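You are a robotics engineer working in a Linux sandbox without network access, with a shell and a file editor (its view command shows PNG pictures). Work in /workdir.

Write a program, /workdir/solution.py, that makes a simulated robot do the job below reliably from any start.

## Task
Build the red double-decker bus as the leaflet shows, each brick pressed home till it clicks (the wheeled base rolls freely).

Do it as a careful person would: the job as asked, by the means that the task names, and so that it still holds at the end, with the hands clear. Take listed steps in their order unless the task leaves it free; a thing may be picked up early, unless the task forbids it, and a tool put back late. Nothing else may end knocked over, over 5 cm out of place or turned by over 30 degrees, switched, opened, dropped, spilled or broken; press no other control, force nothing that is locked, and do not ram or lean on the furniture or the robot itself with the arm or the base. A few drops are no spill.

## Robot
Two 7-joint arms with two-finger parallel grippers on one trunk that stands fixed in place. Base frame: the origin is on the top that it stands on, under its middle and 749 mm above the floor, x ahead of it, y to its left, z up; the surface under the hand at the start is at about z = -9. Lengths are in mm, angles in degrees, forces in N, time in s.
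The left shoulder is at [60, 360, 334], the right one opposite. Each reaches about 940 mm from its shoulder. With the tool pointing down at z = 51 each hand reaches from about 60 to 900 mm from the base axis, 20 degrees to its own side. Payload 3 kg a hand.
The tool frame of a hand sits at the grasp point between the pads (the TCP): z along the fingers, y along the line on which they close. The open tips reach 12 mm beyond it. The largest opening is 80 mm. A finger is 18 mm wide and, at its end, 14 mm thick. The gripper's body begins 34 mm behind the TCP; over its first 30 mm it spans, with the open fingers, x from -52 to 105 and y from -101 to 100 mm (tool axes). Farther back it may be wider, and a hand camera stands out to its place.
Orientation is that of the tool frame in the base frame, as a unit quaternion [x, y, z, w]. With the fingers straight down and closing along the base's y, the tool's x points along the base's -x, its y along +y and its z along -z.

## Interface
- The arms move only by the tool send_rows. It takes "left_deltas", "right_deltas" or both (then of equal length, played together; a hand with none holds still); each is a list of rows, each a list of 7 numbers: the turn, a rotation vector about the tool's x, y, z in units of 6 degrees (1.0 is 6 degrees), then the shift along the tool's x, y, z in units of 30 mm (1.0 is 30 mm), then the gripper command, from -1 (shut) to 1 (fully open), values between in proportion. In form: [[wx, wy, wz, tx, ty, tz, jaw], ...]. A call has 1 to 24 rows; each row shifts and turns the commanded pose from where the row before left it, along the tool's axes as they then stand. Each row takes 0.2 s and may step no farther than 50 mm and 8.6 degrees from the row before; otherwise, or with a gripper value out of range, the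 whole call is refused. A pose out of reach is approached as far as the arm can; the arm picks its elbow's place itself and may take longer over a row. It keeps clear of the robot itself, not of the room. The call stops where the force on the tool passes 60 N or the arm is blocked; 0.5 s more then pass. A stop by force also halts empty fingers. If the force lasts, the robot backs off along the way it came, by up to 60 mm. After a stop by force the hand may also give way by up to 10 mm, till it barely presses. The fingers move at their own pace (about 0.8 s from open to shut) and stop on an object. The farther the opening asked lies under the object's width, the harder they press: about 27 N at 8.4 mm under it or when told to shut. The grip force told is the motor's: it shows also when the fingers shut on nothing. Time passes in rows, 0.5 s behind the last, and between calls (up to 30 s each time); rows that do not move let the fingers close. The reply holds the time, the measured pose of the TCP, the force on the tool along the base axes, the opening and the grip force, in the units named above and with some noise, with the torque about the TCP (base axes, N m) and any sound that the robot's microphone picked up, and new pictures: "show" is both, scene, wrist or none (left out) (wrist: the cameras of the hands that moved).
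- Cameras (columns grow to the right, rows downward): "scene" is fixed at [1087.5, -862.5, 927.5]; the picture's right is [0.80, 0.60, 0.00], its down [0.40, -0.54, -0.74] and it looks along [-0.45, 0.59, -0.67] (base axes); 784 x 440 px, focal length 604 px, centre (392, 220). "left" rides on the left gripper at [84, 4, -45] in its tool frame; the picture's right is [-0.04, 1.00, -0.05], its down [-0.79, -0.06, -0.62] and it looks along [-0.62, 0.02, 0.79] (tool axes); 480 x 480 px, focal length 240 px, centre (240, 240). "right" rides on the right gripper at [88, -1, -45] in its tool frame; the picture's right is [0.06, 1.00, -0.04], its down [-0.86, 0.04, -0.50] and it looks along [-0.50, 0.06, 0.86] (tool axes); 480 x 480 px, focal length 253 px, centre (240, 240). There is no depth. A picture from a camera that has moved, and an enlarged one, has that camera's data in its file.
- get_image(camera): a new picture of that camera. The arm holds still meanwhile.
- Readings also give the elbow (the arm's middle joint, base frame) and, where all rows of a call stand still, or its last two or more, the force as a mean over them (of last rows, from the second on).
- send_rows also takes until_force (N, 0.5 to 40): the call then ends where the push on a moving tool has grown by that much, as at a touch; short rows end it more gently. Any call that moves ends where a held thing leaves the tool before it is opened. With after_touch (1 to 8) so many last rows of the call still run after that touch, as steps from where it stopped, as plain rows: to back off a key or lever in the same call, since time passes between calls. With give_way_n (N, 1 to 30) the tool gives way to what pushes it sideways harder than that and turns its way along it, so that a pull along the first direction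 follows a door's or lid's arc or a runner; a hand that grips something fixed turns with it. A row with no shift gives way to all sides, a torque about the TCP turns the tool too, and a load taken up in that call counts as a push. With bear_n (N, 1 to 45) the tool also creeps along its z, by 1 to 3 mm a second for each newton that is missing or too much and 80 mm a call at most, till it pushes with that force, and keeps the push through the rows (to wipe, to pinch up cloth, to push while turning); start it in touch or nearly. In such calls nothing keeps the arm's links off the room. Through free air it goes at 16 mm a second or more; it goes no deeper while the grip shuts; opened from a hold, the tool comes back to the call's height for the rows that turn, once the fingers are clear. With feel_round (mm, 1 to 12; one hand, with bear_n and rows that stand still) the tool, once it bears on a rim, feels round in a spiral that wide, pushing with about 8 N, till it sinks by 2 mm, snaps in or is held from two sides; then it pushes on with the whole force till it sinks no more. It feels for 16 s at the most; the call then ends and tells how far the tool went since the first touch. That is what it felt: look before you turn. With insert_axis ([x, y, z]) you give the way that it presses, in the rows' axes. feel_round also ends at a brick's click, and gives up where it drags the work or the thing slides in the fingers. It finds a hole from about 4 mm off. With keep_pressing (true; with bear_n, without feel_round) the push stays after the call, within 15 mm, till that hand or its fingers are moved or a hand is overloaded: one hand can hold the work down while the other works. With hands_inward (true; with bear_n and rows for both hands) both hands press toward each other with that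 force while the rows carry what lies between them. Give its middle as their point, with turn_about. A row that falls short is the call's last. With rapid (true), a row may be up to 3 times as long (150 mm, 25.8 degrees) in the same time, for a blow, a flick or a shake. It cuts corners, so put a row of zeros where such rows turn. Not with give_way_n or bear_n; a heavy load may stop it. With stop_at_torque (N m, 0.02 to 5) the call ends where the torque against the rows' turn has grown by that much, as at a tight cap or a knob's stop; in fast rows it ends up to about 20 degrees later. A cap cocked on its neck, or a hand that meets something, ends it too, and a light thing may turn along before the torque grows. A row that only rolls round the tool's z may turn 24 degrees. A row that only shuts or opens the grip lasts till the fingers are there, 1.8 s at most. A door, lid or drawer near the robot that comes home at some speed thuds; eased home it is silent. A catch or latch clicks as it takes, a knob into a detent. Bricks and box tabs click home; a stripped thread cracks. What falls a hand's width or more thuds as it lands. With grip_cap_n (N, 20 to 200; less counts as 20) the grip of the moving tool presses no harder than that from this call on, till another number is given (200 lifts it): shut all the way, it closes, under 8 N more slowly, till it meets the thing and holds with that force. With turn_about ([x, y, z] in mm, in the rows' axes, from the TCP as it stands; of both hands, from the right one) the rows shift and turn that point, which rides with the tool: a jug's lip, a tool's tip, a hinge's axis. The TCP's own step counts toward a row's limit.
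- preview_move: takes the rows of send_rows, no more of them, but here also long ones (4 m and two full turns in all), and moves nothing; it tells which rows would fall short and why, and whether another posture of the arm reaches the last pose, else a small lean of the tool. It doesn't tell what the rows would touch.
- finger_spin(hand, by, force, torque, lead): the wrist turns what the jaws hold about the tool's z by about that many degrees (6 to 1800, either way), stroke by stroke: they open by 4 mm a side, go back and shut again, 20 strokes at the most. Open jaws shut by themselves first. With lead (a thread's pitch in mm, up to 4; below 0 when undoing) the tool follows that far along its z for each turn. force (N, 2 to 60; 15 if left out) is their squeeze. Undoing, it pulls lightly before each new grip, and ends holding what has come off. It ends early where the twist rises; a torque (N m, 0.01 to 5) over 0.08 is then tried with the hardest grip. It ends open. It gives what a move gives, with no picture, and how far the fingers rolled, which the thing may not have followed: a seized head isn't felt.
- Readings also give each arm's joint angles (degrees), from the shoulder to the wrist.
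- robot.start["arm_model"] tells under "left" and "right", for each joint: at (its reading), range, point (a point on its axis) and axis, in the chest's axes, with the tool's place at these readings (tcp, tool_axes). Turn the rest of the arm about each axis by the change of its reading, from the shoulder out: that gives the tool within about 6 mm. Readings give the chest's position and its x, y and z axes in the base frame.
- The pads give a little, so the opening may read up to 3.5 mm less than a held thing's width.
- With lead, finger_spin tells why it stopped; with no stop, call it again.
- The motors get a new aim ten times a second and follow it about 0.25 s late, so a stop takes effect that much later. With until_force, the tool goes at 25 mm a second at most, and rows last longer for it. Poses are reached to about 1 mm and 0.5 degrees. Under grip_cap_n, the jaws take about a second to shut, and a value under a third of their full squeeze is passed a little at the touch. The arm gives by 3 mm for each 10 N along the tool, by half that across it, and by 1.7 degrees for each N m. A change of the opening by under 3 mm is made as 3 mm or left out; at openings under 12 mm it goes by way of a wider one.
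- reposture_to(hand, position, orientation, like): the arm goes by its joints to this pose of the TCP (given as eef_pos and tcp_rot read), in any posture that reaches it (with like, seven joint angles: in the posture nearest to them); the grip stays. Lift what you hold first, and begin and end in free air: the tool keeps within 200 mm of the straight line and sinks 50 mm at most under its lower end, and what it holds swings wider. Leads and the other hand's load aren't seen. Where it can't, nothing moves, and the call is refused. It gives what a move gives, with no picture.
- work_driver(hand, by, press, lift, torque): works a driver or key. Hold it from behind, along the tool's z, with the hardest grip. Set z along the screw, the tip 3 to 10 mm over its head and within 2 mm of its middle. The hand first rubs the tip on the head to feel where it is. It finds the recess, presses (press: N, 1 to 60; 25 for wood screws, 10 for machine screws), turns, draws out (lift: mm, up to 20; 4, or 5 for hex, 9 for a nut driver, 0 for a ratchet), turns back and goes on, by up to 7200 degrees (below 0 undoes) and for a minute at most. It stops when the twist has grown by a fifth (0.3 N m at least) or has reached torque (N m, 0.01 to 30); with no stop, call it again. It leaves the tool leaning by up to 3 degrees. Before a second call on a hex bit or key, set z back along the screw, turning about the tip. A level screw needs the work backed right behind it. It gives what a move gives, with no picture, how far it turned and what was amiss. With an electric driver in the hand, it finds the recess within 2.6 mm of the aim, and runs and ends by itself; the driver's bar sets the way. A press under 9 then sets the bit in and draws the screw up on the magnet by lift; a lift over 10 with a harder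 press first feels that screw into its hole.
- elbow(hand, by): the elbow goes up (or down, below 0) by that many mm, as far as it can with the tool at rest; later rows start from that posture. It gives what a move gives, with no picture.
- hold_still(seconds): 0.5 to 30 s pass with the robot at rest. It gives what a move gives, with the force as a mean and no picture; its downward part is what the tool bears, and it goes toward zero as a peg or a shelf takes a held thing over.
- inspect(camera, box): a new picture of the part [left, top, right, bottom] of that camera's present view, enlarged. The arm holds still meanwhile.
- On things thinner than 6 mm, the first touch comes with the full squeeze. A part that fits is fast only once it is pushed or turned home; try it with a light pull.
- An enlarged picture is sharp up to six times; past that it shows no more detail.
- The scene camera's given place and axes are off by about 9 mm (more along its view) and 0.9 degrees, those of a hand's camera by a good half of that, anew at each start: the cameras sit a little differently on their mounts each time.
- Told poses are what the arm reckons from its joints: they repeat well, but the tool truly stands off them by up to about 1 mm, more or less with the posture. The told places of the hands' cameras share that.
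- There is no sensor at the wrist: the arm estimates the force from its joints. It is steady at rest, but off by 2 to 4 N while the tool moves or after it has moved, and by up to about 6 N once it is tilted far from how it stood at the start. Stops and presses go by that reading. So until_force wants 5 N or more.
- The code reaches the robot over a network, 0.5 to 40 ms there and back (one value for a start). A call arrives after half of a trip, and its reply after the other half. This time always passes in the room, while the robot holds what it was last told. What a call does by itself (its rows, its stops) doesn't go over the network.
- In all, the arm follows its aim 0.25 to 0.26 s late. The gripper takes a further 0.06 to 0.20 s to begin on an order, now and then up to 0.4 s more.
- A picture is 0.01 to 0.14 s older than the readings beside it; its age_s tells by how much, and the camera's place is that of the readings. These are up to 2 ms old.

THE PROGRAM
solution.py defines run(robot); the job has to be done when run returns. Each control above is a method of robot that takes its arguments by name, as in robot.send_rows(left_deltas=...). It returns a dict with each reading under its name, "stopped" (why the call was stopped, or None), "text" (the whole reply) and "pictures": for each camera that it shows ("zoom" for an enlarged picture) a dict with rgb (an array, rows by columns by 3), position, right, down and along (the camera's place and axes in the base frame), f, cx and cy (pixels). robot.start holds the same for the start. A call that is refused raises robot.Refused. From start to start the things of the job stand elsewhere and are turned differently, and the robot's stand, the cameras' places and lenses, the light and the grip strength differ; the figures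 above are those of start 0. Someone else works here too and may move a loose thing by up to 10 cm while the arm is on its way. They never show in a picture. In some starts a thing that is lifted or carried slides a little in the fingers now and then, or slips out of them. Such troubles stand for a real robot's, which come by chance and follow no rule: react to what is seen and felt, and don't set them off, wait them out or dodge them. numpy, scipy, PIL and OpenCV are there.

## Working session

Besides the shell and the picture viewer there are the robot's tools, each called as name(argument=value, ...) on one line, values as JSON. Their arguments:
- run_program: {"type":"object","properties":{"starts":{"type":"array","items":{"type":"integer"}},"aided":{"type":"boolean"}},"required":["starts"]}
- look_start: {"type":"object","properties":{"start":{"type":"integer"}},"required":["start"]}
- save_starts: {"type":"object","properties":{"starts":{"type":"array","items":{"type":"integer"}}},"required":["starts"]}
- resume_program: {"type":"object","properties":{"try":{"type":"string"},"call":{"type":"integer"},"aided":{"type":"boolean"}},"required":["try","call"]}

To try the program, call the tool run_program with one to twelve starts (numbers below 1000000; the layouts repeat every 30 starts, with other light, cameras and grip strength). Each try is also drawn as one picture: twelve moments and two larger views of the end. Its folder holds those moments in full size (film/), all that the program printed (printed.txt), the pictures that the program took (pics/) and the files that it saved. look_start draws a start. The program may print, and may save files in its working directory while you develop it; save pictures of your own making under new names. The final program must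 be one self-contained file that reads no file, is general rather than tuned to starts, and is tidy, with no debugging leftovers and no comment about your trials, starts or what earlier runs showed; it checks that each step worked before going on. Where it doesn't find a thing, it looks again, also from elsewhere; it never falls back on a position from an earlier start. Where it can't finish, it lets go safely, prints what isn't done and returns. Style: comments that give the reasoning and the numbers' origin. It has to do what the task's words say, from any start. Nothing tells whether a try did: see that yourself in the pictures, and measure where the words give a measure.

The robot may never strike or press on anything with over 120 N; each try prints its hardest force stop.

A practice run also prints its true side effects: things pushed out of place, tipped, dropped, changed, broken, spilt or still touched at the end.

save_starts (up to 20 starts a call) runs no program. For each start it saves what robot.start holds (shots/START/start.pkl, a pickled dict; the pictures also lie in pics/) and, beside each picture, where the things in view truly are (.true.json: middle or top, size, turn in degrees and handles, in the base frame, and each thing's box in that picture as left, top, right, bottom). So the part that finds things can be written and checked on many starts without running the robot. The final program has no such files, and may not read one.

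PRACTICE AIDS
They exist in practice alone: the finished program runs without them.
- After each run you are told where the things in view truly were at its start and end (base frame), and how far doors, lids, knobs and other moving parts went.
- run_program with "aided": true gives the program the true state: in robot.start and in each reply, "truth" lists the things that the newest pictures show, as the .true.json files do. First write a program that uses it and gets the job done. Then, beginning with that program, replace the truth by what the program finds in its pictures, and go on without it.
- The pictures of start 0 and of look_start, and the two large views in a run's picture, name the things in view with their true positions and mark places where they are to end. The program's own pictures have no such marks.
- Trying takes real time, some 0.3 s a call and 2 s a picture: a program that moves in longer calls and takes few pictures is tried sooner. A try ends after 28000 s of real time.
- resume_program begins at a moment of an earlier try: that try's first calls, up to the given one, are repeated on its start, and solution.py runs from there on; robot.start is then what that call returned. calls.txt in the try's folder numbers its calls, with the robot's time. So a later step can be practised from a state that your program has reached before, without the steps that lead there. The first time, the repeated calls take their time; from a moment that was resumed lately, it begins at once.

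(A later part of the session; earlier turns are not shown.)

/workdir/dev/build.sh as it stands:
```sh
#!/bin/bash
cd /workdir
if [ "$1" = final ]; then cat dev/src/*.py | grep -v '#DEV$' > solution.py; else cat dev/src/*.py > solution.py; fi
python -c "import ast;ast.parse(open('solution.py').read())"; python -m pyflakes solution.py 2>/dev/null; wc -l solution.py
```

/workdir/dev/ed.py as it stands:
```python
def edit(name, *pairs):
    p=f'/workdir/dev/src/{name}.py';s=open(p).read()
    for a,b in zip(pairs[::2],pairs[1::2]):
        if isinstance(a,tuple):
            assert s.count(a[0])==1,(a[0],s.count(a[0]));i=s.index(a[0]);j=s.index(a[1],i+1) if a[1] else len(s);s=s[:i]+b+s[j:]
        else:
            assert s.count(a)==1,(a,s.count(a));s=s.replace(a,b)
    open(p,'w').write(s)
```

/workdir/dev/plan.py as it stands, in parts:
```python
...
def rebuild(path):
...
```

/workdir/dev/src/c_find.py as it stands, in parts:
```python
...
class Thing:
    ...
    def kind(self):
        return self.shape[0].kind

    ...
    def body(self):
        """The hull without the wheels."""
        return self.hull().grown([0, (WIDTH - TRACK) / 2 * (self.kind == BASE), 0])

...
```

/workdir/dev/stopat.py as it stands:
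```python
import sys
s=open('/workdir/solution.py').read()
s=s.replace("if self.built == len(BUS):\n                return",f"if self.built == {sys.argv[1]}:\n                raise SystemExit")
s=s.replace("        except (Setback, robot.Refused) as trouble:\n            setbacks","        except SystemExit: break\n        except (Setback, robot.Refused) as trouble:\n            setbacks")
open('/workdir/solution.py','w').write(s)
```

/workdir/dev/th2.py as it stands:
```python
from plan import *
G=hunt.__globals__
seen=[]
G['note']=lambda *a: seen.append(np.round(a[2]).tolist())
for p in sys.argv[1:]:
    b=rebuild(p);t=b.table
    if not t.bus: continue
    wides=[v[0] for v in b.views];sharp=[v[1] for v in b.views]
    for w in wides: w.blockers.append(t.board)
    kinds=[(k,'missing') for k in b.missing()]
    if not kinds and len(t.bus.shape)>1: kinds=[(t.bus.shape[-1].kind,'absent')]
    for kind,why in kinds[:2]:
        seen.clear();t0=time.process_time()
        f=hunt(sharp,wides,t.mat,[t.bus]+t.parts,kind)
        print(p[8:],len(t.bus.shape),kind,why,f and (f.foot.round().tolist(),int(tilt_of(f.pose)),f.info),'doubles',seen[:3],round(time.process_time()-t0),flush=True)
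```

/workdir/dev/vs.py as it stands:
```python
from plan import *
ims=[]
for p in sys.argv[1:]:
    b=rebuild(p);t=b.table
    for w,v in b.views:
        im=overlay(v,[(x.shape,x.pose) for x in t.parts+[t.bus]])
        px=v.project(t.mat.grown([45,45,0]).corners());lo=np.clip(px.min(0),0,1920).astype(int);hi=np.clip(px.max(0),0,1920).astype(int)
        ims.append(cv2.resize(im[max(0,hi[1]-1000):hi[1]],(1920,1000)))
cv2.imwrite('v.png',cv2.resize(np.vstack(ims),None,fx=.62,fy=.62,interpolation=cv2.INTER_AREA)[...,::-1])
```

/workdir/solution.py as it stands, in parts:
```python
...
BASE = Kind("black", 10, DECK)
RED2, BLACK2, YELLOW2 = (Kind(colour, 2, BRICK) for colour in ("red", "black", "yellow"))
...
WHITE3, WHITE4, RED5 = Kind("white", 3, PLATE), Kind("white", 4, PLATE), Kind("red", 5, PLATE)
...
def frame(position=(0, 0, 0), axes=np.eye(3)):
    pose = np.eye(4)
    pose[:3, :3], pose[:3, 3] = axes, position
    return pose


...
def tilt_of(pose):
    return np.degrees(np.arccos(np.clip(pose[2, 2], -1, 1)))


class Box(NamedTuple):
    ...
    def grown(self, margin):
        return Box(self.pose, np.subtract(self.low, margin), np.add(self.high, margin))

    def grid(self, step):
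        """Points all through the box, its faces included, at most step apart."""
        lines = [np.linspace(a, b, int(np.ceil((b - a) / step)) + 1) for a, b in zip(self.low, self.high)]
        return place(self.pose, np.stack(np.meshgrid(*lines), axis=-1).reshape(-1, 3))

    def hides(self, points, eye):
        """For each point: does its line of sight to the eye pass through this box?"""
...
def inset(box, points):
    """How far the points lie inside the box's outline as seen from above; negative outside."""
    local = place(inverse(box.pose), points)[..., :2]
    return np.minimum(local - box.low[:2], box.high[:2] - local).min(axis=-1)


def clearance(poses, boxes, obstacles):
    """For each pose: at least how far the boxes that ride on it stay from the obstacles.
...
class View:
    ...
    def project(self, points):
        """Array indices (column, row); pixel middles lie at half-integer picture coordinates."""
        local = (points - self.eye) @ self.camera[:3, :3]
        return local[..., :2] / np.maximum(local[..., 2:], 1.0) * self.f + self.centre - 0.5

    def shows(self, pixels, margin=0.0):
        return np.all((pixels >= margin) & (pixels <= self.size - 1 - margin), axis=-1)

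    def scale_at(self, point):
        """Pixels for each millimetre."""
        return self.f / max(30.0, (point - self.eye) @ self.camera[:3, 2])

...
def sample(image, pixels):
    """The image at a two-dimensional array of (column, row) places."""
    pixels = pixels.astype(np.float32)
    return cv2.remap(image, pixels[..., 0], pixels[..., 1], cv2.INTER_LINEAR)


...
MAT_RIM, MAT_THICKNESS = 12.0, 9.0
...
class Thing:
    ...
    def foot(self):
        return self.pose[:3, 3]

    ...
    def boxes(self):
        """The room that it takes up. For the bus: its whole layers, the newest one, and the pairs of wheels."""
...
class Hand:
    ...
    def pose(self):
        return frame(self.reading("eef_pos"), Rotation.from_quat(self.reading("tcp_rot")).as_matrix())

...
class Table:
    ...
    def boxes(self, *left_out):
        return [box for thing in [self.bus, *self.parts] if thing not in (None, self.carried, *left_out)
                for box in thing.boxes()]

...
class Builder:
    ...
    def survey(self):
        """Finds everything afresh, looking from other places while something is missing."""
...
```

View /workdir/runs/040_start6015/film.png

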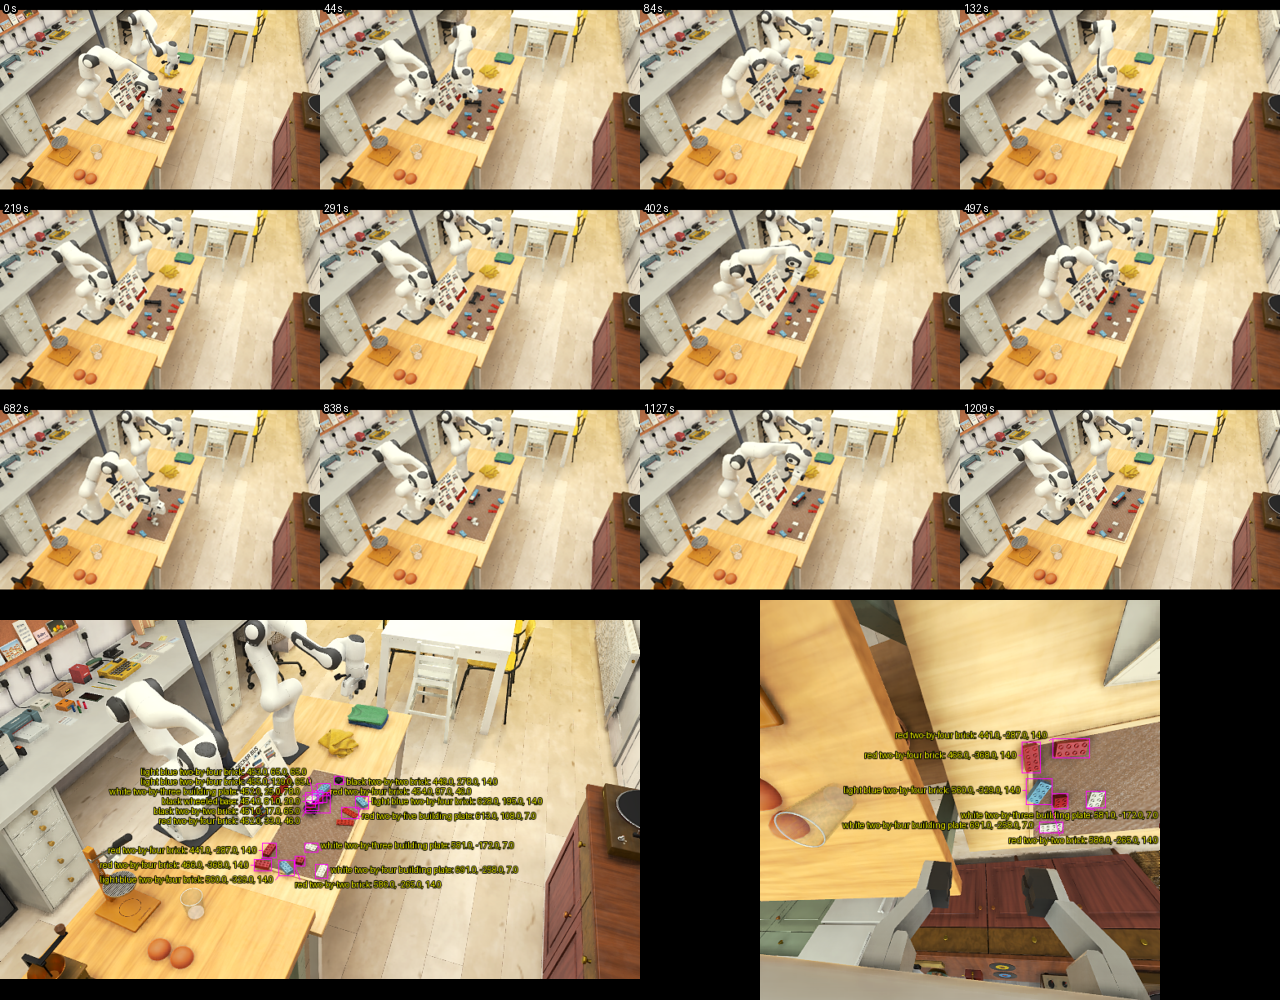

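```bash
cd /workdir/dev; pkill -f th2.py; cp final_039.py ../solution.py; tail -4 th2.out | cut -c1-170; grep "black 2x2.*tilt.*array" ../runs/040_start6015/log.txt | head -8 | cut -c1-140; sed -n 1,75p src/c_find.py
cat > lum.py <<'E'
from plan import *
import glob
def light(views, points):
    out=[]
    for view in views:
        px=view.project(points);shown=view.shows(px)
        for box in view.blockers: shown&=~box.hides(points,view.eye)
        out.append(np.log(sample(view.rgb,px[None])[0][shown]+10.0)[:,1])
    return np.median(np.concatenate(out))
R={'black':[],'white':[],'base':[]}
for p in sorted(glob.glob('../runs/0[23][0-9]_*/survey[12].pkl')):
    try: b=rebuild(p)
    except Exception as e: continue
    t=b.table;w=[v[0] for v in b.views]
    m=light(w,t.mat.grown([-20,-20,0]).grid(25))
    for x in t.parts+([t.bus] if t.bus and len(t.bus.shape)==1 else []):
        if x.kind.colour in R: R['base' if x.kind==BASE else x.kind.colour].append((round(float(light(w,x.body().grown([-5,-5,-4]).grid(4))-m),2),p[8:]))
for k,v in R.items():
    v.sort();print(k,len(v),np.percentile([a for a,_ in v],[0,1,5,50,95,99,100]),v[:3],v[-4:])
E
timeout 500 python lum.py
```

```text
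036_start7781/survey2.pkl 3 red 2x4 brick absent None doubles [] 24
036_start7781/survey3.pkl 3 red 2x4 brick absent None doubles [] 22
037_start528/survey1.pkl 1 red 2x4 brick missing ([375.0, 303.0, 17.0], 22, [(0.78, 300), (0.0, 0)]) doubles [] 30
038_start3019/survey2.pkl 3 red 2x4 brick absent ([437.0, 140.0, 59.0], 8, [(0.6, 178), (0.56, 147)]) doubles [[439.0, 134.0, 62.0]] 20
    black 2x2 brick [448.3 286.9  -0.1] 169 tilt 1 (array([-0.15, -0.21]), [0.85, 0.65], [337])
    black 2x2 brick [ 587.6 -162.3   -0.2] 8 tilt 5 (array([-0.14, -0.15]), [0.62, 0.41], [127])
    black 2x2 brick [448.2 273.1   7.4] 79 tilt 1 (array([-0.16, -0.22]), [0.65, 0.8], [304])
    black 2x2 brick [ 588.5 -166.5    7.1] 8 tilt 9 (array([-0.15, -0.15]), [0.55, 0.56], [139, 168])
    black 2x2 brick [448.  273.    7.6] 169 tilt 1 (array([-0.17, -0.22]), [0.81, 0.67], [331])
    black 2x2 brick [ 588.2 -161.4    8.1] 9 tilt 7 (array([-0.15, -0.16]), [0.58, 0.54], [179])
    black 2x2 brick [ 588.3 -161.7    8.3] 9 tilt 7 (array([-0.15, -0.16]), [0.59, 0.56], [191])
    black 2x2 brick [448.2 273.3   7.5] 79 tilt 1 (array([-0.17, -0.22]), [0.8, 0.7], [339])


# ---------------------------------------------------------------- finding things
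# Nominal sizes, measured in the pictures. The real ones differ by some percent, so a size factor is fitted.
MAT_WEAVE = np.array([316.0, 676.0])
MAT_RIM, MAT_THICKNESS = 12.0, 9.0
BOARD_WIDTH, BOARD_HEIGHT, BOARD_LEAN = 420.0, 300.0, 30.0


def find_outline(views, weights, contrast, points, inward, centre, spread):
    """Finds a large, level-standing outline across which a mix of log colours (weights) drops.

    Searches x, y, heading and size. Comparing at several distances from the outline
    lets the search home in from far off. Returns its pose, size factor and mark (0 to 1)."""
    images = []
    for view in views:
        image = cv2.GaussianBlur(np.log(view.rgb + np.float32(10)) @ np.float32(weights), (0, 0), 0.8)
        image[[0, -1]] = image[:, [0, -1]] = np.nan
        for box in view.blockers:
            cv2.fillConvexPoly(image, cv2.convexHull(view.project(box.corners()).astype(np.int32)), np.nan)
        images.append(image)
    pairs = np.vstack([points + side * step * inward for side in (1, -1) for step in (1, 3, 7, 14, 28)])
    best = np.array([[centre[0], centre[1], 0.0, 1.0]])
    for stage in range(11):
        count = 5000 if stage < 2 else 600
        tries = np.vstack([best, best[RANDOM.integers(len(best), size=count)]
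                           + RANDOM.normal(size=(count, 4)) * spread * (1 if stage == 0 else 0.25 * 0.6 ** stage)])
        tries[:, 3] = np.clip(tries[:, 3], 0.9, 1.1)
        flat = (tries[:, :1] + 1j * tries[:, 1:2]
                + tries[:, 3:] * np.exp(1j * np.radians(tries[:, 2:3])) * (pairs[:, 0] + 1j * pairs[:, 1]))
        world = np.dstack([flat.real, flat.imag, np.broadcast_to(pairs[:, 2] + centre[2], flat.shape)])
        marks, counted = 0, 0
        for view, image in zip(views, images):
            inner, outer = np.hsplit(sample(image, np.clip(view.project(world), 0, view.size - 1)), 2)
            marks = marks + np.nansum(np.tanh((inner - outer) / contrast), axis=1)
            counted = counted + np.isfinite(inner - outer).sum(axis=1)
        order = np.argsort(-marks)[:max(5, 30 - 5 * stage)]
        best = tries[order]
    x, y, yaw, size = best[0]
    return frame([x, y, centre[2]], turn(0, 0, yaw)), size, marks[order[0]] / max(1, counted[order[0]])


def find_mat(views, level):
    """The mat as a box whose pose lies on its top; its weave is darker than its rim and the table."""
    run = np.linspace(-0.92, 0.92, 18)
    sides = [(np.insert([along], axis, sign), np.insert([0.0], axis, -sign))
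             for axis in (0, 1) for sign in (-1, 1) for along in run]
    points, inward = (np.c_[np.array(column), np.zeros(len(sides))] for column in zip(*sides))
    # The search covers the table in front of the robot, as far as the hands reach.
    pose, size, mark = find_outline(views, [-0.5, -0.5, 0], 0.3, points * np.r_[MAT_WEAVE / 2, 0], inward,
                                    [540, -50, level], [50, 170, 11, 0.04])
    half = MAT_WEAVE / 2 * size + MAT_RIM
    return Box(pose, np.r_[-half, -MAT_THICKNESS], np.r_[half, 0]), mark


def find_board(views, mat):
    """The leaflet's board as a box; it stands behind the mat, and is bluer than the wooden table."""
    lean = turn(0, -BOARD_LEAN, 0)
    foot = [([0, y, 0], [0, 0, 1]) for y in np.linspace(-0.47, 0.47, 24) * BOARD_WIDTH]
    flanks = [([0, sign * BOARD_WIDTH / 2, z], [0, -sign, 0]) for sign in (-1, 1) for z in range(10, 110, 12)]
    points, inward = (np.array(column) @ lean.T for column in zip(*foot, *flanks))
    behind = place(mat.pose, [mat.low[0] - 55, 0, -MAT_THICKNESS])
    pose, size, mark = find_outline(views, [-0.5, -0.5, 1.3], 0.15, points, inward, behind, [30, 90, 11, 0.04])
    half = BOARD_WIDTH / 2 * size
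    return Box(pose @ frame(axes=lean), np.array([-40, -half, -10]), np.array([0, half, BOARD_HEIGHT * size])), mark


# Parts that can be told apart by their form alone.
FORMS = (RED2, RED4, WHITE3, WHITE4, RED5)
SURVEY_MARGIN = 140.0   # around the mat: someone may push a part by 100 mm, and the longest is 80 mm long


def candidates(view, mat, forms):
    """Rough places of parts that lie studs up: rows of mark, index in forms, x, y and heading.

black 296 [-0.99 -0.9  -0.78 -0.5  -0.26 -0.13  0.31] [(-0.99, '033_start500/survey1.pkl'), (-0.94, '021_start16/survey1.pkl'), (-0.9, '028_start316/survey1.pkl')] [(-0.13, '033_start502/survey1.pkl'), (-0.12, '033_start600015/survey1.pkl'), (-0.1, '033_start502/survey2.pkl'), (0.31, '022_start25/survey2.pkl')]
white 447 [0.3  0.42 0.51 0.66 0.81 0.98 1.05] [(0.3, '022_start25/survey1.pkl'), (0.31, '022_start25/survey2.pkl'), (0.37, '022_start24/survey2.pkl')] [(0.98, '028_start180/survey2.pkl'), (1.04, '024_start180/survey2.pkl'), (1.05, '024_start180/survey1.pkl'), (1.05, '028_start180/survey1.pkl')]
base 124 [-0.99 -0.84 -0.7  -0.45 -0.2  -0.16 -0.12] [(-0.99, '038_start3002/survey1.pkl'), (-0.85, '024_start182/survey1.pkl'), (-0.8, '021_start26/survey2.pkl')] [(-0.18, '030_start840017/survey1.pkl'), (-0.18, '033_start502/survey1.pkl'), (-0.16, '033_start501/survey2.pkl'), (-0.12, '029_start412/survey1.pkl')]
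```

```bash
cd /workdir/dev; python vs.py ../runs/040_start6015/survey3.pkl
```

```text
(no output)
```

View /workdir/dev/v.png

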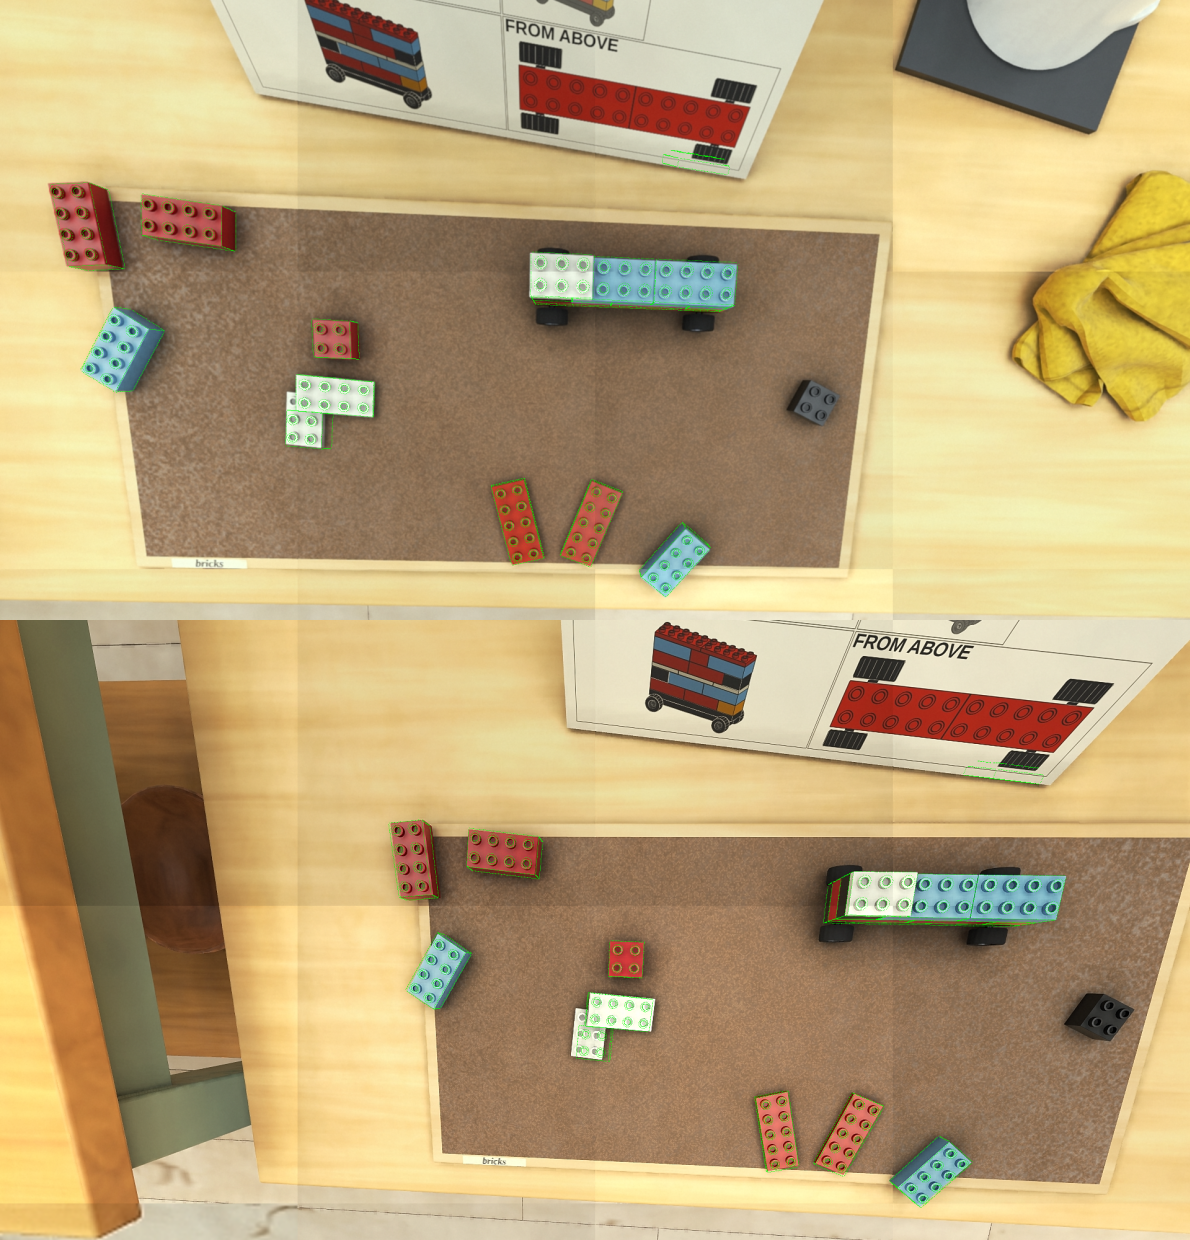

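```bash
cd /workdir/dev; cat > e42.py <<'E'
from ed import edit
edit('c_find',
'''    """Redness and yellowness (log colour ratios) of the points, over the views that show them."""''',
'''    """Redness and yellowness (log colour ratios) and lightness of the points, over the views that show them."""''',
'''        tints.append(-np.diff(np.log(sample(view.rgb, pixels[None])[0][shown] + 10.0), axis=1))
    return np.median(np.vstack(tints + [np.zeros((1, 2))]), axis=0)
''', '''        red, green, blue = np.log(sample(view.rgb, pixels[None])[0][shown] + 10.0).T
        tints.append(np.c_[red - green, green - blue, green])
    return np.median(np.vstack(tints + [np.zeros((1, 3))]), axis=0)
''',
'def coloured(form, redness, yellowness):', 'def coloured(form, redness, yellowness, lightness):',
'''    A red part may be yellowish too, but less so than it is red."""''',
'''    A red part may be yellowish too, but less so than it is red. Lightness is above 0.3 for white
    parts, and keeps a half-covered white plate from passing for a black brick."""''',
'''        kinds = [BLACK2, WHITE3, WHITE4, BASE]
''', '''        kinds = [WHITE3, WHITE4] if lightness > 0.25 else [BLACK2, WHITE3, WHITE4, BASE]
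''',
'"""Do all of the part\'s studs fall', '"""Do half or more of the part\'s studs fall',
'    return gaps.max() < 3 * view.scale_at(part.foot)', '    return np.mean(gaps < 3 * view.scale_at(part.foot)) >= 0.5',
'''            # Any long straight edge resembles a plate seen edge on. A true match also has the right
            # colour, rests on something, is borne out by each view that shows it, and isn't known yet.
''', '''            # Any long straight edge resembles a plate seen edge on. A true match also has the right colour,
            # rests on something, is clear of the leaflet, is borne out by each view and isn't known yet.
''',
'''                    and abs(clearance(found.pose[None], part.boxes(), supports)[0]) < 6):
''', '''                    and abs(clearance(found.pose[None], part.boxes(), supports)[0]) < 6
                    and clearance(found.pose[None], part.boxes(), plain.blockers)[0] > 5):
''')
edit('e_table',
'''        for level in (self.level, self.level - MAT_THICKNESS):
            if flat and abs(thing.foot[2] - level) < MAT_THICKNESS / 2:
                return level
        return None
''', '''        height = thing.foot[2] - self.level
        if not flat or not -1.5 * MAT_THICKNESS < height < MAT_THICKNESS / 2:
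            return None
        # What lies within the mat's outline is on the mat, even if that was thought to be higher.
        beside = height < -MAT_THICKNESS / 2 and inset(self.mat, thing.foot) < 0
        return self.level - MAT_THICKNESS * beside
''')
edit('f_job',
'''        table.mat.pose[2, 3] = part.foot[2]
''', '''        if tilt_of(part.pose) < 4:
            table.mat.pose[2, 3] = part.foot[2]
''')
E
PYTHONPATH=. python e42.py; ./build.sh; cp final_039.py ../solution.py
cat > th3.py <<'E'
from plan import *
for p in sys.argv[1:]:
    b=rebuild(p);t=b.table
    for x in t.parts: 
        c=clearance(frame()[None],x.boxes(),[t.board])[0]
        if c<25: print(p,x.kind,x.foot,c)
E
python th3.py ../runs/040_start6015/survey{3,5}.pkl ../runs/036_start528/survey{3,5}.pkl
R=../runs; echo $R/033_start501/survey3.pkl $R/033_start600015/survey2.pkl $R/036_start523/survey2.pkl $R/036_start529/survey3.pkl $R/038_start3019/survey2.pkl $R/033_start450008/survey2.pkl $R/028_start303/survey5.pkl $R/028_start303/survey6.pkl $R/030_start450008/survey3.pkl $R/023_start23/survey3.pkl $R/036_start528/survey2.pkl $R/030_start840017/survey4.pkl $R/040_start6015/survey2.pkl $R/040_start6015/survey4.pkl | OMP_NUM_THREADS=1 timeout 540 xargs -P 2 -n 1 python th2.py | cut -c1-200
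```

```text
2000 solution.py
../runs/040_start6015/survey3.pkl white 2x3 plate [288.29 112.75  13.86] -14.043058505200356
../runs/040_start6015/survey5.pkl white 2x3 plate [294.86  77.12  17.31] -8.805468155335625
033_start501/survey3.pkl 11 red 2x4 brick absent None doubles [[455.0, -56.0, 107.0]] 25
033_start600015/survey2.pkl 3 red 2x4 brick absent None doubles [[400.0, 108.0, 56.0], [407.0, 75.0, 59.0], [400.0, 108.0, 56.0]] 25
036_start529/survey3.pkl 11 red 2x4 brick absent None doubles [[436.0, 123.0, 104.0], [436.0, 123.0, 104.0]] 25
036_start523/survey2.pkl 9 white 2x4 plate absent None doubles [[414.0, 182.0, 84.0], [415.0, 182.0, 89.0], [411.0, 146.0, 83.0]] 40
038_start3019/survey2.pkl 3 red 2x4 brick absent ([436.0, 194.0, 61.0], 10, [(0.63, 198), (0.62, 72)]) doubles [[439.0, 134.0, 62.0], [439.0, 134.0, 62.0], [439.0, 134.0, 62.0]] 23
033_start450008/survey2.pkl 13 black 2x2 brick absent None doubles [] 41
028_start303/survey5.pkl 15 blue 2x4 brick missing ([417.0, 47.0, 103.0], 0, [(0.9, 393), (0.85, 359)]) doubles [] 63
028_start303/survey6.pkl 15 blue 2x4 brick missing ([417.0, 46.0, 103.0], 0, [(0.89, 384), (0.85, 359)]) doubles [] 52
030_start450008/survey3.pkl 16 red 2x5 plate missing ([478.0, 87.0, 122.0], 0, [(0.85, 408), (0.81, 376)]) doubles [] 46
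036_start528/survey2.pkl 1 red 2x4 brick missing ([375.0, 304.0, 17.0], 22, [(0.79, 307), (0.0, 0)]) doubles [] 35
023_start23/survey3.pkl 6 red 2x4 brick missing ([511.0, 52.0, 68.0], 22, [(0.82, 316), (0.77, 297)]) doubles [] 62
030_start840017/survey4.pkl 3 yellow 2x2 brick missing ([459.0, -181.0, 38.0], 4, [(0.89, 230), (0.85, 211)]) doubles [] 36
023_start23/survey3.pkl 6 red 2x5 plate missing ([598.0, -42.0, 44.0], 80, [(0.55, 166), (0.71, 263)]) doubles [] 67
040_start6015/survey2.pkl 8 white 2x3 plate missing None doubles [[412.0, 30.0, 80.0], [412.0, 26.0, 81.0], [414.0, 23.0, 87.0]] 35
040_start6015/survey4.pkl 8 white 2x3 plate missing ([578.0, -171.0, 19.0], 6, [(0.55, 93), (0.59, 122)]) doubles [[412.0, 26.0, 79.0], [412.0, 26.0, 79.0], [412.0, 26.0, 79.0]] 37
```

```bash
cd /workdir/dev; python mkres2.py >/dev/null; python stopat.py 10; grep -c "Resumed\|SystemExit" ../solution.py
```

```text
4
```

resume_program(try="runs/039_start6015", call=446)

```text
start 6015: the program ran to its end; ended at 1110 s after 261 calls; force stops 0; side effects: none; picture: runs/041_start6015/film.png
truly, at the start (base frame, mm): black wheeled base middle [421.0, 28.0, 20.0], turned -153.0 degrees; red two-by-four brick middle [718.0, -152.0, 14.0], turned -136.0 degrees; red two-by-four brick middle [466.0, -367.0, 14.0], turned 18.0 degrees; yellow two-by-two brick middle [564.0, -236.0, 14.0], turned 92.0 degrees; black two-by-two brick middle [521.0, -24.0, 14.0], turned 179.0 degrees; light blue two-by-four brick middle [629.0, 195.0, 14.0], turned -26.0 degrees; light blue two-by-four brick middle [560.0, -329.0, 14.0], turned -20.0 degrees; white two-by-three building plate middle [582.0, -171.0, 7.0], turned -172.0 degrees; white two-by-four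 building plate middle [645.0, -284.0, 7.0], turned -82.0 degrees; white two-by-three building plate middle [653.0, -72.0, 7.0], turned -50.0 degrees; red two-by-four brick middle [549.0, 327.0, 14.0], turned -78.0 degrees; red two-by-four brick middle [441.0, -287.0, 14.0], turned -83.0 degrees; black two-by-two brick middle [450.0, 278.0, 14.0], turned -12.0 degrees; light blue two-by-four brick middle [466.0, -119.0, 14.0], turned -155.0 degrees; red two-by-two brick middle [505.0, -153.0, 14.0], turned 102.0 degrees; light blue two-by-four brick middle [372.0, 203.0, 14.0], turned 16.0 degrees
truly, at the end (base frame, mm): black wheeled base middle [402.0, 83.0, 20.0], turned -77.0 degrees; red two-by-four brick middle [399.0, 98.0, 46.0], turned -77.0 degrees; red two-by-four brick middle [474.0, -368.0, 14.0], turned 18.0 degrees; yellow two-by-two brick middle [388.0, 145.0, 46.0], turned 103.0 degrees; black two-by-two brick middle [417.0, 20.0, 65.0], turned -77.0 degrees; light blue two-by-four brick middle [631.0, 196.0, 14.0], turned -25.0 degrees; light blue two-by-four brick middle [568.0, -328.0, 14.0], turned -19.0 degrees; white two-by-three building plate middle [389.0, 137.0, 78.0], turned -77.0 degrees; white two-by-four building plate middle [402.0, 83.0, 78.0], turned -77.0 degrees; white two-by-three building plate middle [415.0, 28.0, 78.0], turned -77.0 degrees; red two-by-four brick middle [413.0, 36.0, 46.0], turned -77.0 degrees; red two-by-four brick middle [448.0, -287.0, 14.0], turned -82.0 degrees; black two-by-two brick middle [450.0, 277.0, 14.0], turned -11.0 degrees; light blue two-by-four brick middle [391.0, 129.0, 65.0], turned -77.0 degrees; red two-by-two brick middle [638.0, -91.0, 14.0], turned 103.0 degrees; light blue two-by-four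 brick middle [406.0, 67.0, 65.0], turned -77.0 degrees
Setback: the white 2x4 plate isn't where it was
Setback: the white 2x3 plate slipped out of the fingers
Not done. Still to be built in: red 2x4 brick, red 2x4 brick, black 2x2 brick, blue 2x4 brick, red 2x2 brick, blue 2x4 brick, red 2x5 plate, red 2x5 plate
```

```bash
cd /workdir; cp dev/final_039.py solution.py; grep -v "straighten\|^    [a-z]* 2x.* tilt\| press \| stage " runs/041_start6015/log.txt | cut -c1-200
```

```text
mat [520.04   2.21   0.  ] 13.3 [168.94 347.72   0.  ] 0.65 board [298.15 -43.73  -9.  ] 5.77 0.67
   cal left black 2x2 brick 0.82 [-0. -0. -0.  0.  0.  0.] 0.0 [448.57 282.7    0.85]
   cal left black 2x2 brick 0.83 [-3.42  3.26  1.86 -0.02 -0.01  0.05] 0.68 [448.55 277.53   0.77]
   cal left black 2x2 brick 0.86 [-3.92  4.14  1.83  0.16  0.21 -0.25] 0.83 [448.58 277.65   1.34]
   cal left black 2x2 brick 0.91 [-4.18  4.04  1.73  0.09  0.28 -0.33] 0.9 [448.74 277.6    1.4 ]
   cal right white 2x4 plate 0.87 [ 0. -0.  0. -0. -0. -0.] 0.0 [ 549.82 -140.78    4.73]
   cal right white 2x4 plate 0.87 [-3.3  -2.16 -1.19  0.26 -0.33 -0.2 ] 0.66 [ 552.76 -146.21    4.6 ]
   cal right white 2x4 plate 0.92 [-3.37 -0.16 -3.9   0.31 -0.41 -0.09] 0.83 [ 552.74 -146.29    7.84]
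   cal right white 2x4 plate 0.89 [-3.22 -0.17 -3.74  0.32 -0.48 -0.08] 0.95 [ 552.81 -146.35    7.74]
mat [519.39  -2.95   1.4 ] 12.93 [170.05 350.11   0.  ] 0.8 board [300.41 -47.41  -7.6 ] 6.46 0.81
   find_bus 0.82 [397.67  84.02   1.31] 102.72 0.18 was [400.   69.    1.4]
mat [519.62  -3.     1.4 ] 13.05 [170.17 350.37   0.  ] 0.8 board [299.93 -47.39  -7.6 ] 6.39 0.82
   find_bus 0.81 [397.83  84.01   1.14] 102.71 0.2 was [397.67  84.02   1.31]
   double white 2x3 plate [411.3   26.86  77.31]
   double white 2x3 plate [411.31  26.85  77.33]
   double white 2x3 plate [411.29  26.87  77.28]
   double white 2x3 plate [411.27  26.89  77.22]
   double white 2x3 plate [411.28  26.88  77.27]
   double white 2x3 plate [411.27  26.9   77.21]
   double white 2x3 plate [411.76  26.14  79.17]
   hunt white 2x3 plate still missing 1 (array([ 466.14, -368.11,    1.4 ]), np.float64(0.0))
mat [519.64  -3.89   1.4 ] 12.91 [169.84 349.66   0.  ] 0.79 board [301.04 -47.63  -7.6 ] 6.59 0.8
   find_bus 0.86 [399.13  82.58   2.78] 102.49 0.49 was [397.83  84.01   1.14]
   double white 2x3 plate [411.68  28.83  81.13]
   double white 2x3 plate [411.51  29.8   82.  ]
   double white 2x3 plate [411.57  29.08  78.79]
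   double white 2x3 plate [412.03  22.79  81.22]
   double white 2x3 plate [412.04  22.79  81.22]
   double white 2x3 plate [412.01  22.85  81.13]
   double white 2x3 plate [412.01  22.82  81.17]
   double white 2x3 plate [412.    22.84  81.14]
   double white 2x3 plate [412.49  21.6   83.01]
   double white 2x3 plate [412.71  20.83  84.14]
   double white 2x3 plate [411.56  23.54  80.03]
   double white 2x3 plate [413.29  18.84  87.08]
   double white 2x3 plate [412.08  22.72  81.33]
   double white 2x3 plate [412.43  21.73  82.81]
   double white 2x3 plate [411.94  22.96  80.95]
   hunt white 2x3 plate still missing 0 (array([ 553.28, -154.52,   12.54]), np.float64(13.160412668576102))
MOVE white 2x3 plate [ 553.28 -154.52   12.54] 852.4
   examine right white 2x3 plate mark 0.89 change [ 1.29 -0.62 -3.15  1.41 -1.02  0.26] z 7.8 tilt 12.06
   REALLY white 2x4 plate
MOVE white 2x4 plate [ 552.71 -146.14    7.53] 885.9
   examine right white 2x4 plate mark 0.88 change [-0.4   0.07  0.4   0.02 -0.02 -0.01] z 6.61 tilt 12.04
   hover right yaw 0 lean 6.02 open 40.6 cost -3.75 mark 0.94 [ 0.53 -0.37 -0.18 -0.02 -0.02 -0.  ]
   shut short -0.88 z 13.7 err [-0.03  0.2  -0.88] 31.0 26.7 [-0.9  0.3  5. ] 899.6
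   load mark 0.83 [-0.37 -0.67  0.27 -0.32  0.    1.23] sd [0.1  0.03 0.07 0.13 0.08 0.07]
   put white 2x4 plate [ 635.46 -274.93    1.4 ] 102.96 tipped 0.0 lean 6.26 short 0.48 [-1.2  0.8  2.8] [ -3.3  38.2  12.8 117.7  -3.7  25.8 -91.5]
MOVE red 2x2 brick [ 505.15 -154.73    1.4 ] 907.0
   examine right red 2x2 brick mark 0.98 change [ 4.77  0.54 -0.5  -0.08  0.01  0.5 ] z -0.5 tilt 0.08
   hover right yaw 0 lean 0.0 open 40.6 cost -7.25 mark 0.97 [ 0.84 -0.08  0.22 -0.02 -0.04  0.04]
   shut short -0.4 z 18.6 err [ 0.27 -0.34 -0.4 ] 31.0 27.5 [1.2 1.2 0.9] 922.9
   load mark 0.93 [-0.04 -0.06 -0.    0.07  0.31  0.19] sd [0.15 0.03 0.08 0.13 0.11 0.16]
   put red 2x2 brick [638.18 -90.86   0.9 ] 12.82 tipped 0.0 lean 0.4 short 0.61 [-1.1  0.9  2.6] [ 47.8  46.7 -23.4 103.7  29.4  35.4  -6. ]
MOVE white 2x4 plate [ 552.8  -144.54    1.34] 930.3
   examine right white 2x4 plate mark 0.09 change [-12.91   9.45  -3.39  10.14  15.15  -5.83] z -0.68 tilt 27.01
SETBACK 8 the white 2x4 plate isn't where it was
mat [524.23  -2.89   0.9 ] 13.5 [170.16 350.34   0.  ] 0.78 board [299.98 -47.34  -8.1 ] 6.43 0.81
   find_bus 0.82 [401.03  83.37   1.11] 103.36 0.19 was [399.13  82.58   2.28]
ADD 8 white 2x4 plate [ 639.08 -278.62    0.9 ] 949.4 cpu 149.97
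   examine right white 2x4 plate mark 0.88 change [ 3.25  0.24  0.27 -0.11  0.09  0.23] z 0.27 tilt 0.14
   hover right yaw 0 lean 0.0 open 40.6 cost -7.25 mark 0.93 [ 0.55 -0.2  -0.14  0.03  0.04  0.02]
      stopped 975.6 stopped in row 10 (right hand): the force on the tool changed by as much as was asked; the commanded pose now  [ 638.7 -274.8   14. ] [-0.3  1.2  1.5] 39.9
   shut short -0.87 z 13.93 err [-0.58 -0.05  0.23] 30.7 27.0 [-0.1  1.3  0.8] 978.3
   load mark 0.83 [ 0.12 -0.12  0.24 -0.12 -0.09  0.34] sd [0.15 0.03 0.09 0.12 0.08 0.06]
   bus mark 0.87 [-0.3  -1.28 -0.08  0.1   0.24 -0.01] sd [0.05 0.06 0.13 0.13 0.06 0.07] [ 11.  27.  41. 125. -29.  37. -31.]
      heard click 993.1
   pressed 0 0 click True True [-0.21 -0.07  0.32  0.26 -0.45 -0.39] [0.1 0.9 4.5]
   examine right black 2x10 base mark 0.81 change [-0.53 -0.07 -0.05 -0.14 -0.12  0.05] z 0.08 tilt 0.17
   marks 0.81 0.83
   CHECK True [ 0.08 -0.15 -0.13 -0.23 -0.38  0.07]
ADD 9 white 2x3 plate [ 587.02 -169.84    1.17] 1002.0 cpu 152.92
   examine right white 2x3 plate mark 0.97 change [ 0.65 -0.84 -0.2   0.03  0.    0.03] z -0.2 tilt 0.03
   hover right yaw 0 lean 0.0 open 40.6 cost -7.25 mark 0.99 [ 0.15  0.3   0.09 -0.   -0.04 -0.01]
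      stopped 1012.2 stopped in row 10 (right hand): the force on the tool changed by as much as was asked; the commanded pose now  [ 588.1 -170.1   14.2] [-0.6  0.9  1.3] 40.9
   shut short -0.47 z 14.43 err [0.31 0.06 0.73] 30.7 26.9 [-0.5  1.5  0.5] 1015.1
      SLIP 1017.0 [485.9 -12.8  95.8]
SETBACK 9 the white 2x3 plate slipped out of the fingers
mat [524.6   -2.43   0.97] 13.56 [170.13 350.28   0.  ] 0.79 board [300.48 -47.17  -8.03] 6.47 0.82
   find_bus 0.82 [401.01  82.74   1.21] 103.36 0.2 was [402.49  82.53   1.02]
MOVE white 2x3 plate [511.92 -54.87   0.97] 1033.8
   examine right white 2x3 plate mark 0.9 change [ 0.52  1.21  0.15 -0.05 -0.09  0.69] z 0.15 tilt 0.1
   hover right yaw 90 lean 0.0 open 56.6 cost -7.25 mark 0.93 [ 0.05  0.38  0.02 -0.    0.04 -0.04]
      stopped 1059.0 stopped in row 10 (right hand): the force on the tool changed by as much as was asked; the commanded pose now  [511.7 -53.5  14.4] [-1.1  1.   2.7] 56.1
   shut short -0.42 z 13.98 err [-1.01  0.04  0.28] 46.9 27.1 [-0.1  0.7  1. ] 1062.5
   load mark 0.82 [ 0.07  0.09  0.05  0.1  -0.06  0.07] sd [0.04 0.15 0.09 0.14 0.14 0.18]
   put white 2x3 plate [ 435.56 -169.99    1.12] 43.55 tipped 0.0 lean 0.42 short 0.68 [0.3 0.2 2.1] [ -5.6  26.8  23.4 145.5 -48.5  14.5 -70.4]
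ADD 9 white 2x3 plate [ 435.56 -169.99    1.12] 1069.7 cpu 166.54
   examine right white 2x3 plate mark 0.9 change [ 0.42 -0.44  0.05 -0.03  0.    0.14] z 0.05 tilt 0.03
   hover right yaw 0 lean 0.0 open 40.6 cost -7.25 mark 0.95 [-0.12  0.08  0.09  0.01  0.01  0.03]
      stopped 1079.2 stopped in row 10 (right hand): the force on the tool changed by as much as was asked; the commanded pose now  [ 436.  -170.1   14.1] [0.  0.5 1.4] 40.9
   shut short -0.76 z 13.84 err [-0.03 -0.05  0.14] 30.7 27.1 [-0.4  0.4  0.7] 1082.0
   load mark 0.83 [ 0.17 -0.09 -0.05 -0.03 -0.02 -0.03] sd [0.16 0.03 0.09 0.12 0.09 0.09]
   bus mark 0.89 [-0.11 -1.7  -0.03  0.09  0.2   0.01] sd [0.02 0.03 0.09 0.17 0.11 0.05] [ 39.  26.  18. 117. -12.  38. -39.]
      heard click 1095.3
   pressed 0 0 click True True [ 0.19  0.07  0.32  0.13 -0.06  0.  ] [1.2 0.5 0.8]
   examine right black 2x10 base mark 0.81 change [-0.24 -0.22 -0.01 -0.13 -0.1   0.2 ] z 0.21 tilt 0.19
   marks 0.83 0.81
   CHECK True [ 0.07 -0.04 -0.1  -0.27  0.03 -0.14]
```

```bash
cd /workdir; cp -r dev/src dev/src_bak34; dev/build.sh final; awk 'length>120' solution.py | wc -l; grep -n -i "note(\|traceback\|pickle\|open(\|DEV\|Resumed\|SystemExit\|trial" solution.py; python -m pycodestyle --max-line-length=120 solution.py 2>&1 | grep -v W503 | head; diff dev/final_039.py solution.py; cp solution.py dev/final_042.py
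```

```text
1956 solution.py
0
python3.13: No module named pycodestyle
687c687
<     """Redness and yellowness (log colour ratios) of the points, over the views that show them."""
---
>     """Redness and yellowness (log colour ratios) and lightness of the points, over the views that show them."""
694,695c694,696
<         tints.append(-np.diff(np.log(sample(view.rgb, pixels[None])[0][shown] + 10.0), axis=1))
<     return np.median(np.vstack(tints + [np.zeros((1, 2))]), axis=0)
---
>         red, green, blue = np.log(sample(view.rgb, pixels[None])[0][shown] + 10.0).T
>         tints.append(np.c_[red - green, green - blue, green])
>     return np.median(np.vstack(tints + [np.zeros((1, 3))]), axis=0)
698c699
< def coloured(form, redness, yellowness):
---
> def coloured(form, redness, yellowness, lightness):
703c704,705
<     A red part may be yellowish too, but less so than it is red."""
---
>     A red part may be yellowish too, but less so than it is red. Lightness is above 0.3 for white
>     parts, and keeps a half-covered white plate from passing for a black brick."""
709c711
<         kinds = [BLACK2, WHITE3, WHITE4, BASE]
---
>         kinds = [WHITE3, WHITE4] if lightness > 0.25 else [BLACK2, WHITE3, WHITE4, BASE]
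839a842,852
> def is_double(view, part, known):
>     """Do half or more of the part's studs fall, in this view, on those of known things of its colour?"""
>     studs = [place(thing.pose, block.stud_feet())
>              for thing in known for block in thing.shape[-6:] if block.kind.colour == part.kind.colour]
>     if not studs:
>         return False
>     own = view.project(place(part.pose, part.shape[0].stud_feet()))
>     gaps = np.linalg.norm(own[:, None] - view.project(np.vstack(studs)), axis=-1).min(axis=1)
>     return np.mean(gaps < 3 * view.scale_at(part.foot)) >= 0.5
> 
> 
856,857c869,870
<             # Any long straight edge resembles a plate seen edge on. A true match also has
<             # the right colour, rests on something, and is borne out by each view that shows it.
---
>             # Any long straight edge resembles a plate seen edge on. A true match also has the right colour,
>             # rests on something, is clear of the leaflet, is borne out by each view and isn't known yet.
859c872,873
<                     and abs(clearance(found.pose[None], part.boxes(), supports)[0]) < 6):
---
>                     and abs(clearance(found.pose[None], part.boxes(), supports)[0]) < 6
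>                     and clearance(found.pose[None], part.boxes(), plain.blockers)[0] > 5):
863c877,879
<                 if marks and min(marks) > 0.45 and np.mean(marks) > 0.56:
---
>                 new = any(fit.mark and not is_double(other, part.at(fit.pose), known)
>                           for other, fit in zip(views, fits))
>                 if new and min(marks) > 0.45 and np.mean(marks) > 0.56:
1128,1131c1144,1149
<         for level in (self.level, self.level - MAT_THICKNESS):
<             if flat and abs(thing.foot[2] - level) < MAT_THICKNESS / 2:
<                 return level
<         return None
---
>         height = thing.foot[2] - self.level
>         if not flat or not -1.5 * MAT_THICKNESS < height < MAT_THICKNESS / 2:
>             return None
>         # What lies within the mat's outline is on the mat, even if that was thought to be higher.
>         beside = height < -MAT_THICKNESS / 2 and inset(self.mat, thing.foot) < 0
>         return self.level - MAT_THICKNESS * beside
1510c1528,1529
<         table.mat.pose[2, 3] = part.foot[2]
---
>         if tilt_of(part.pose) < 4:
>             table.mat.pose[2, 3] = part.foot[2]
1538d1556
< 
```

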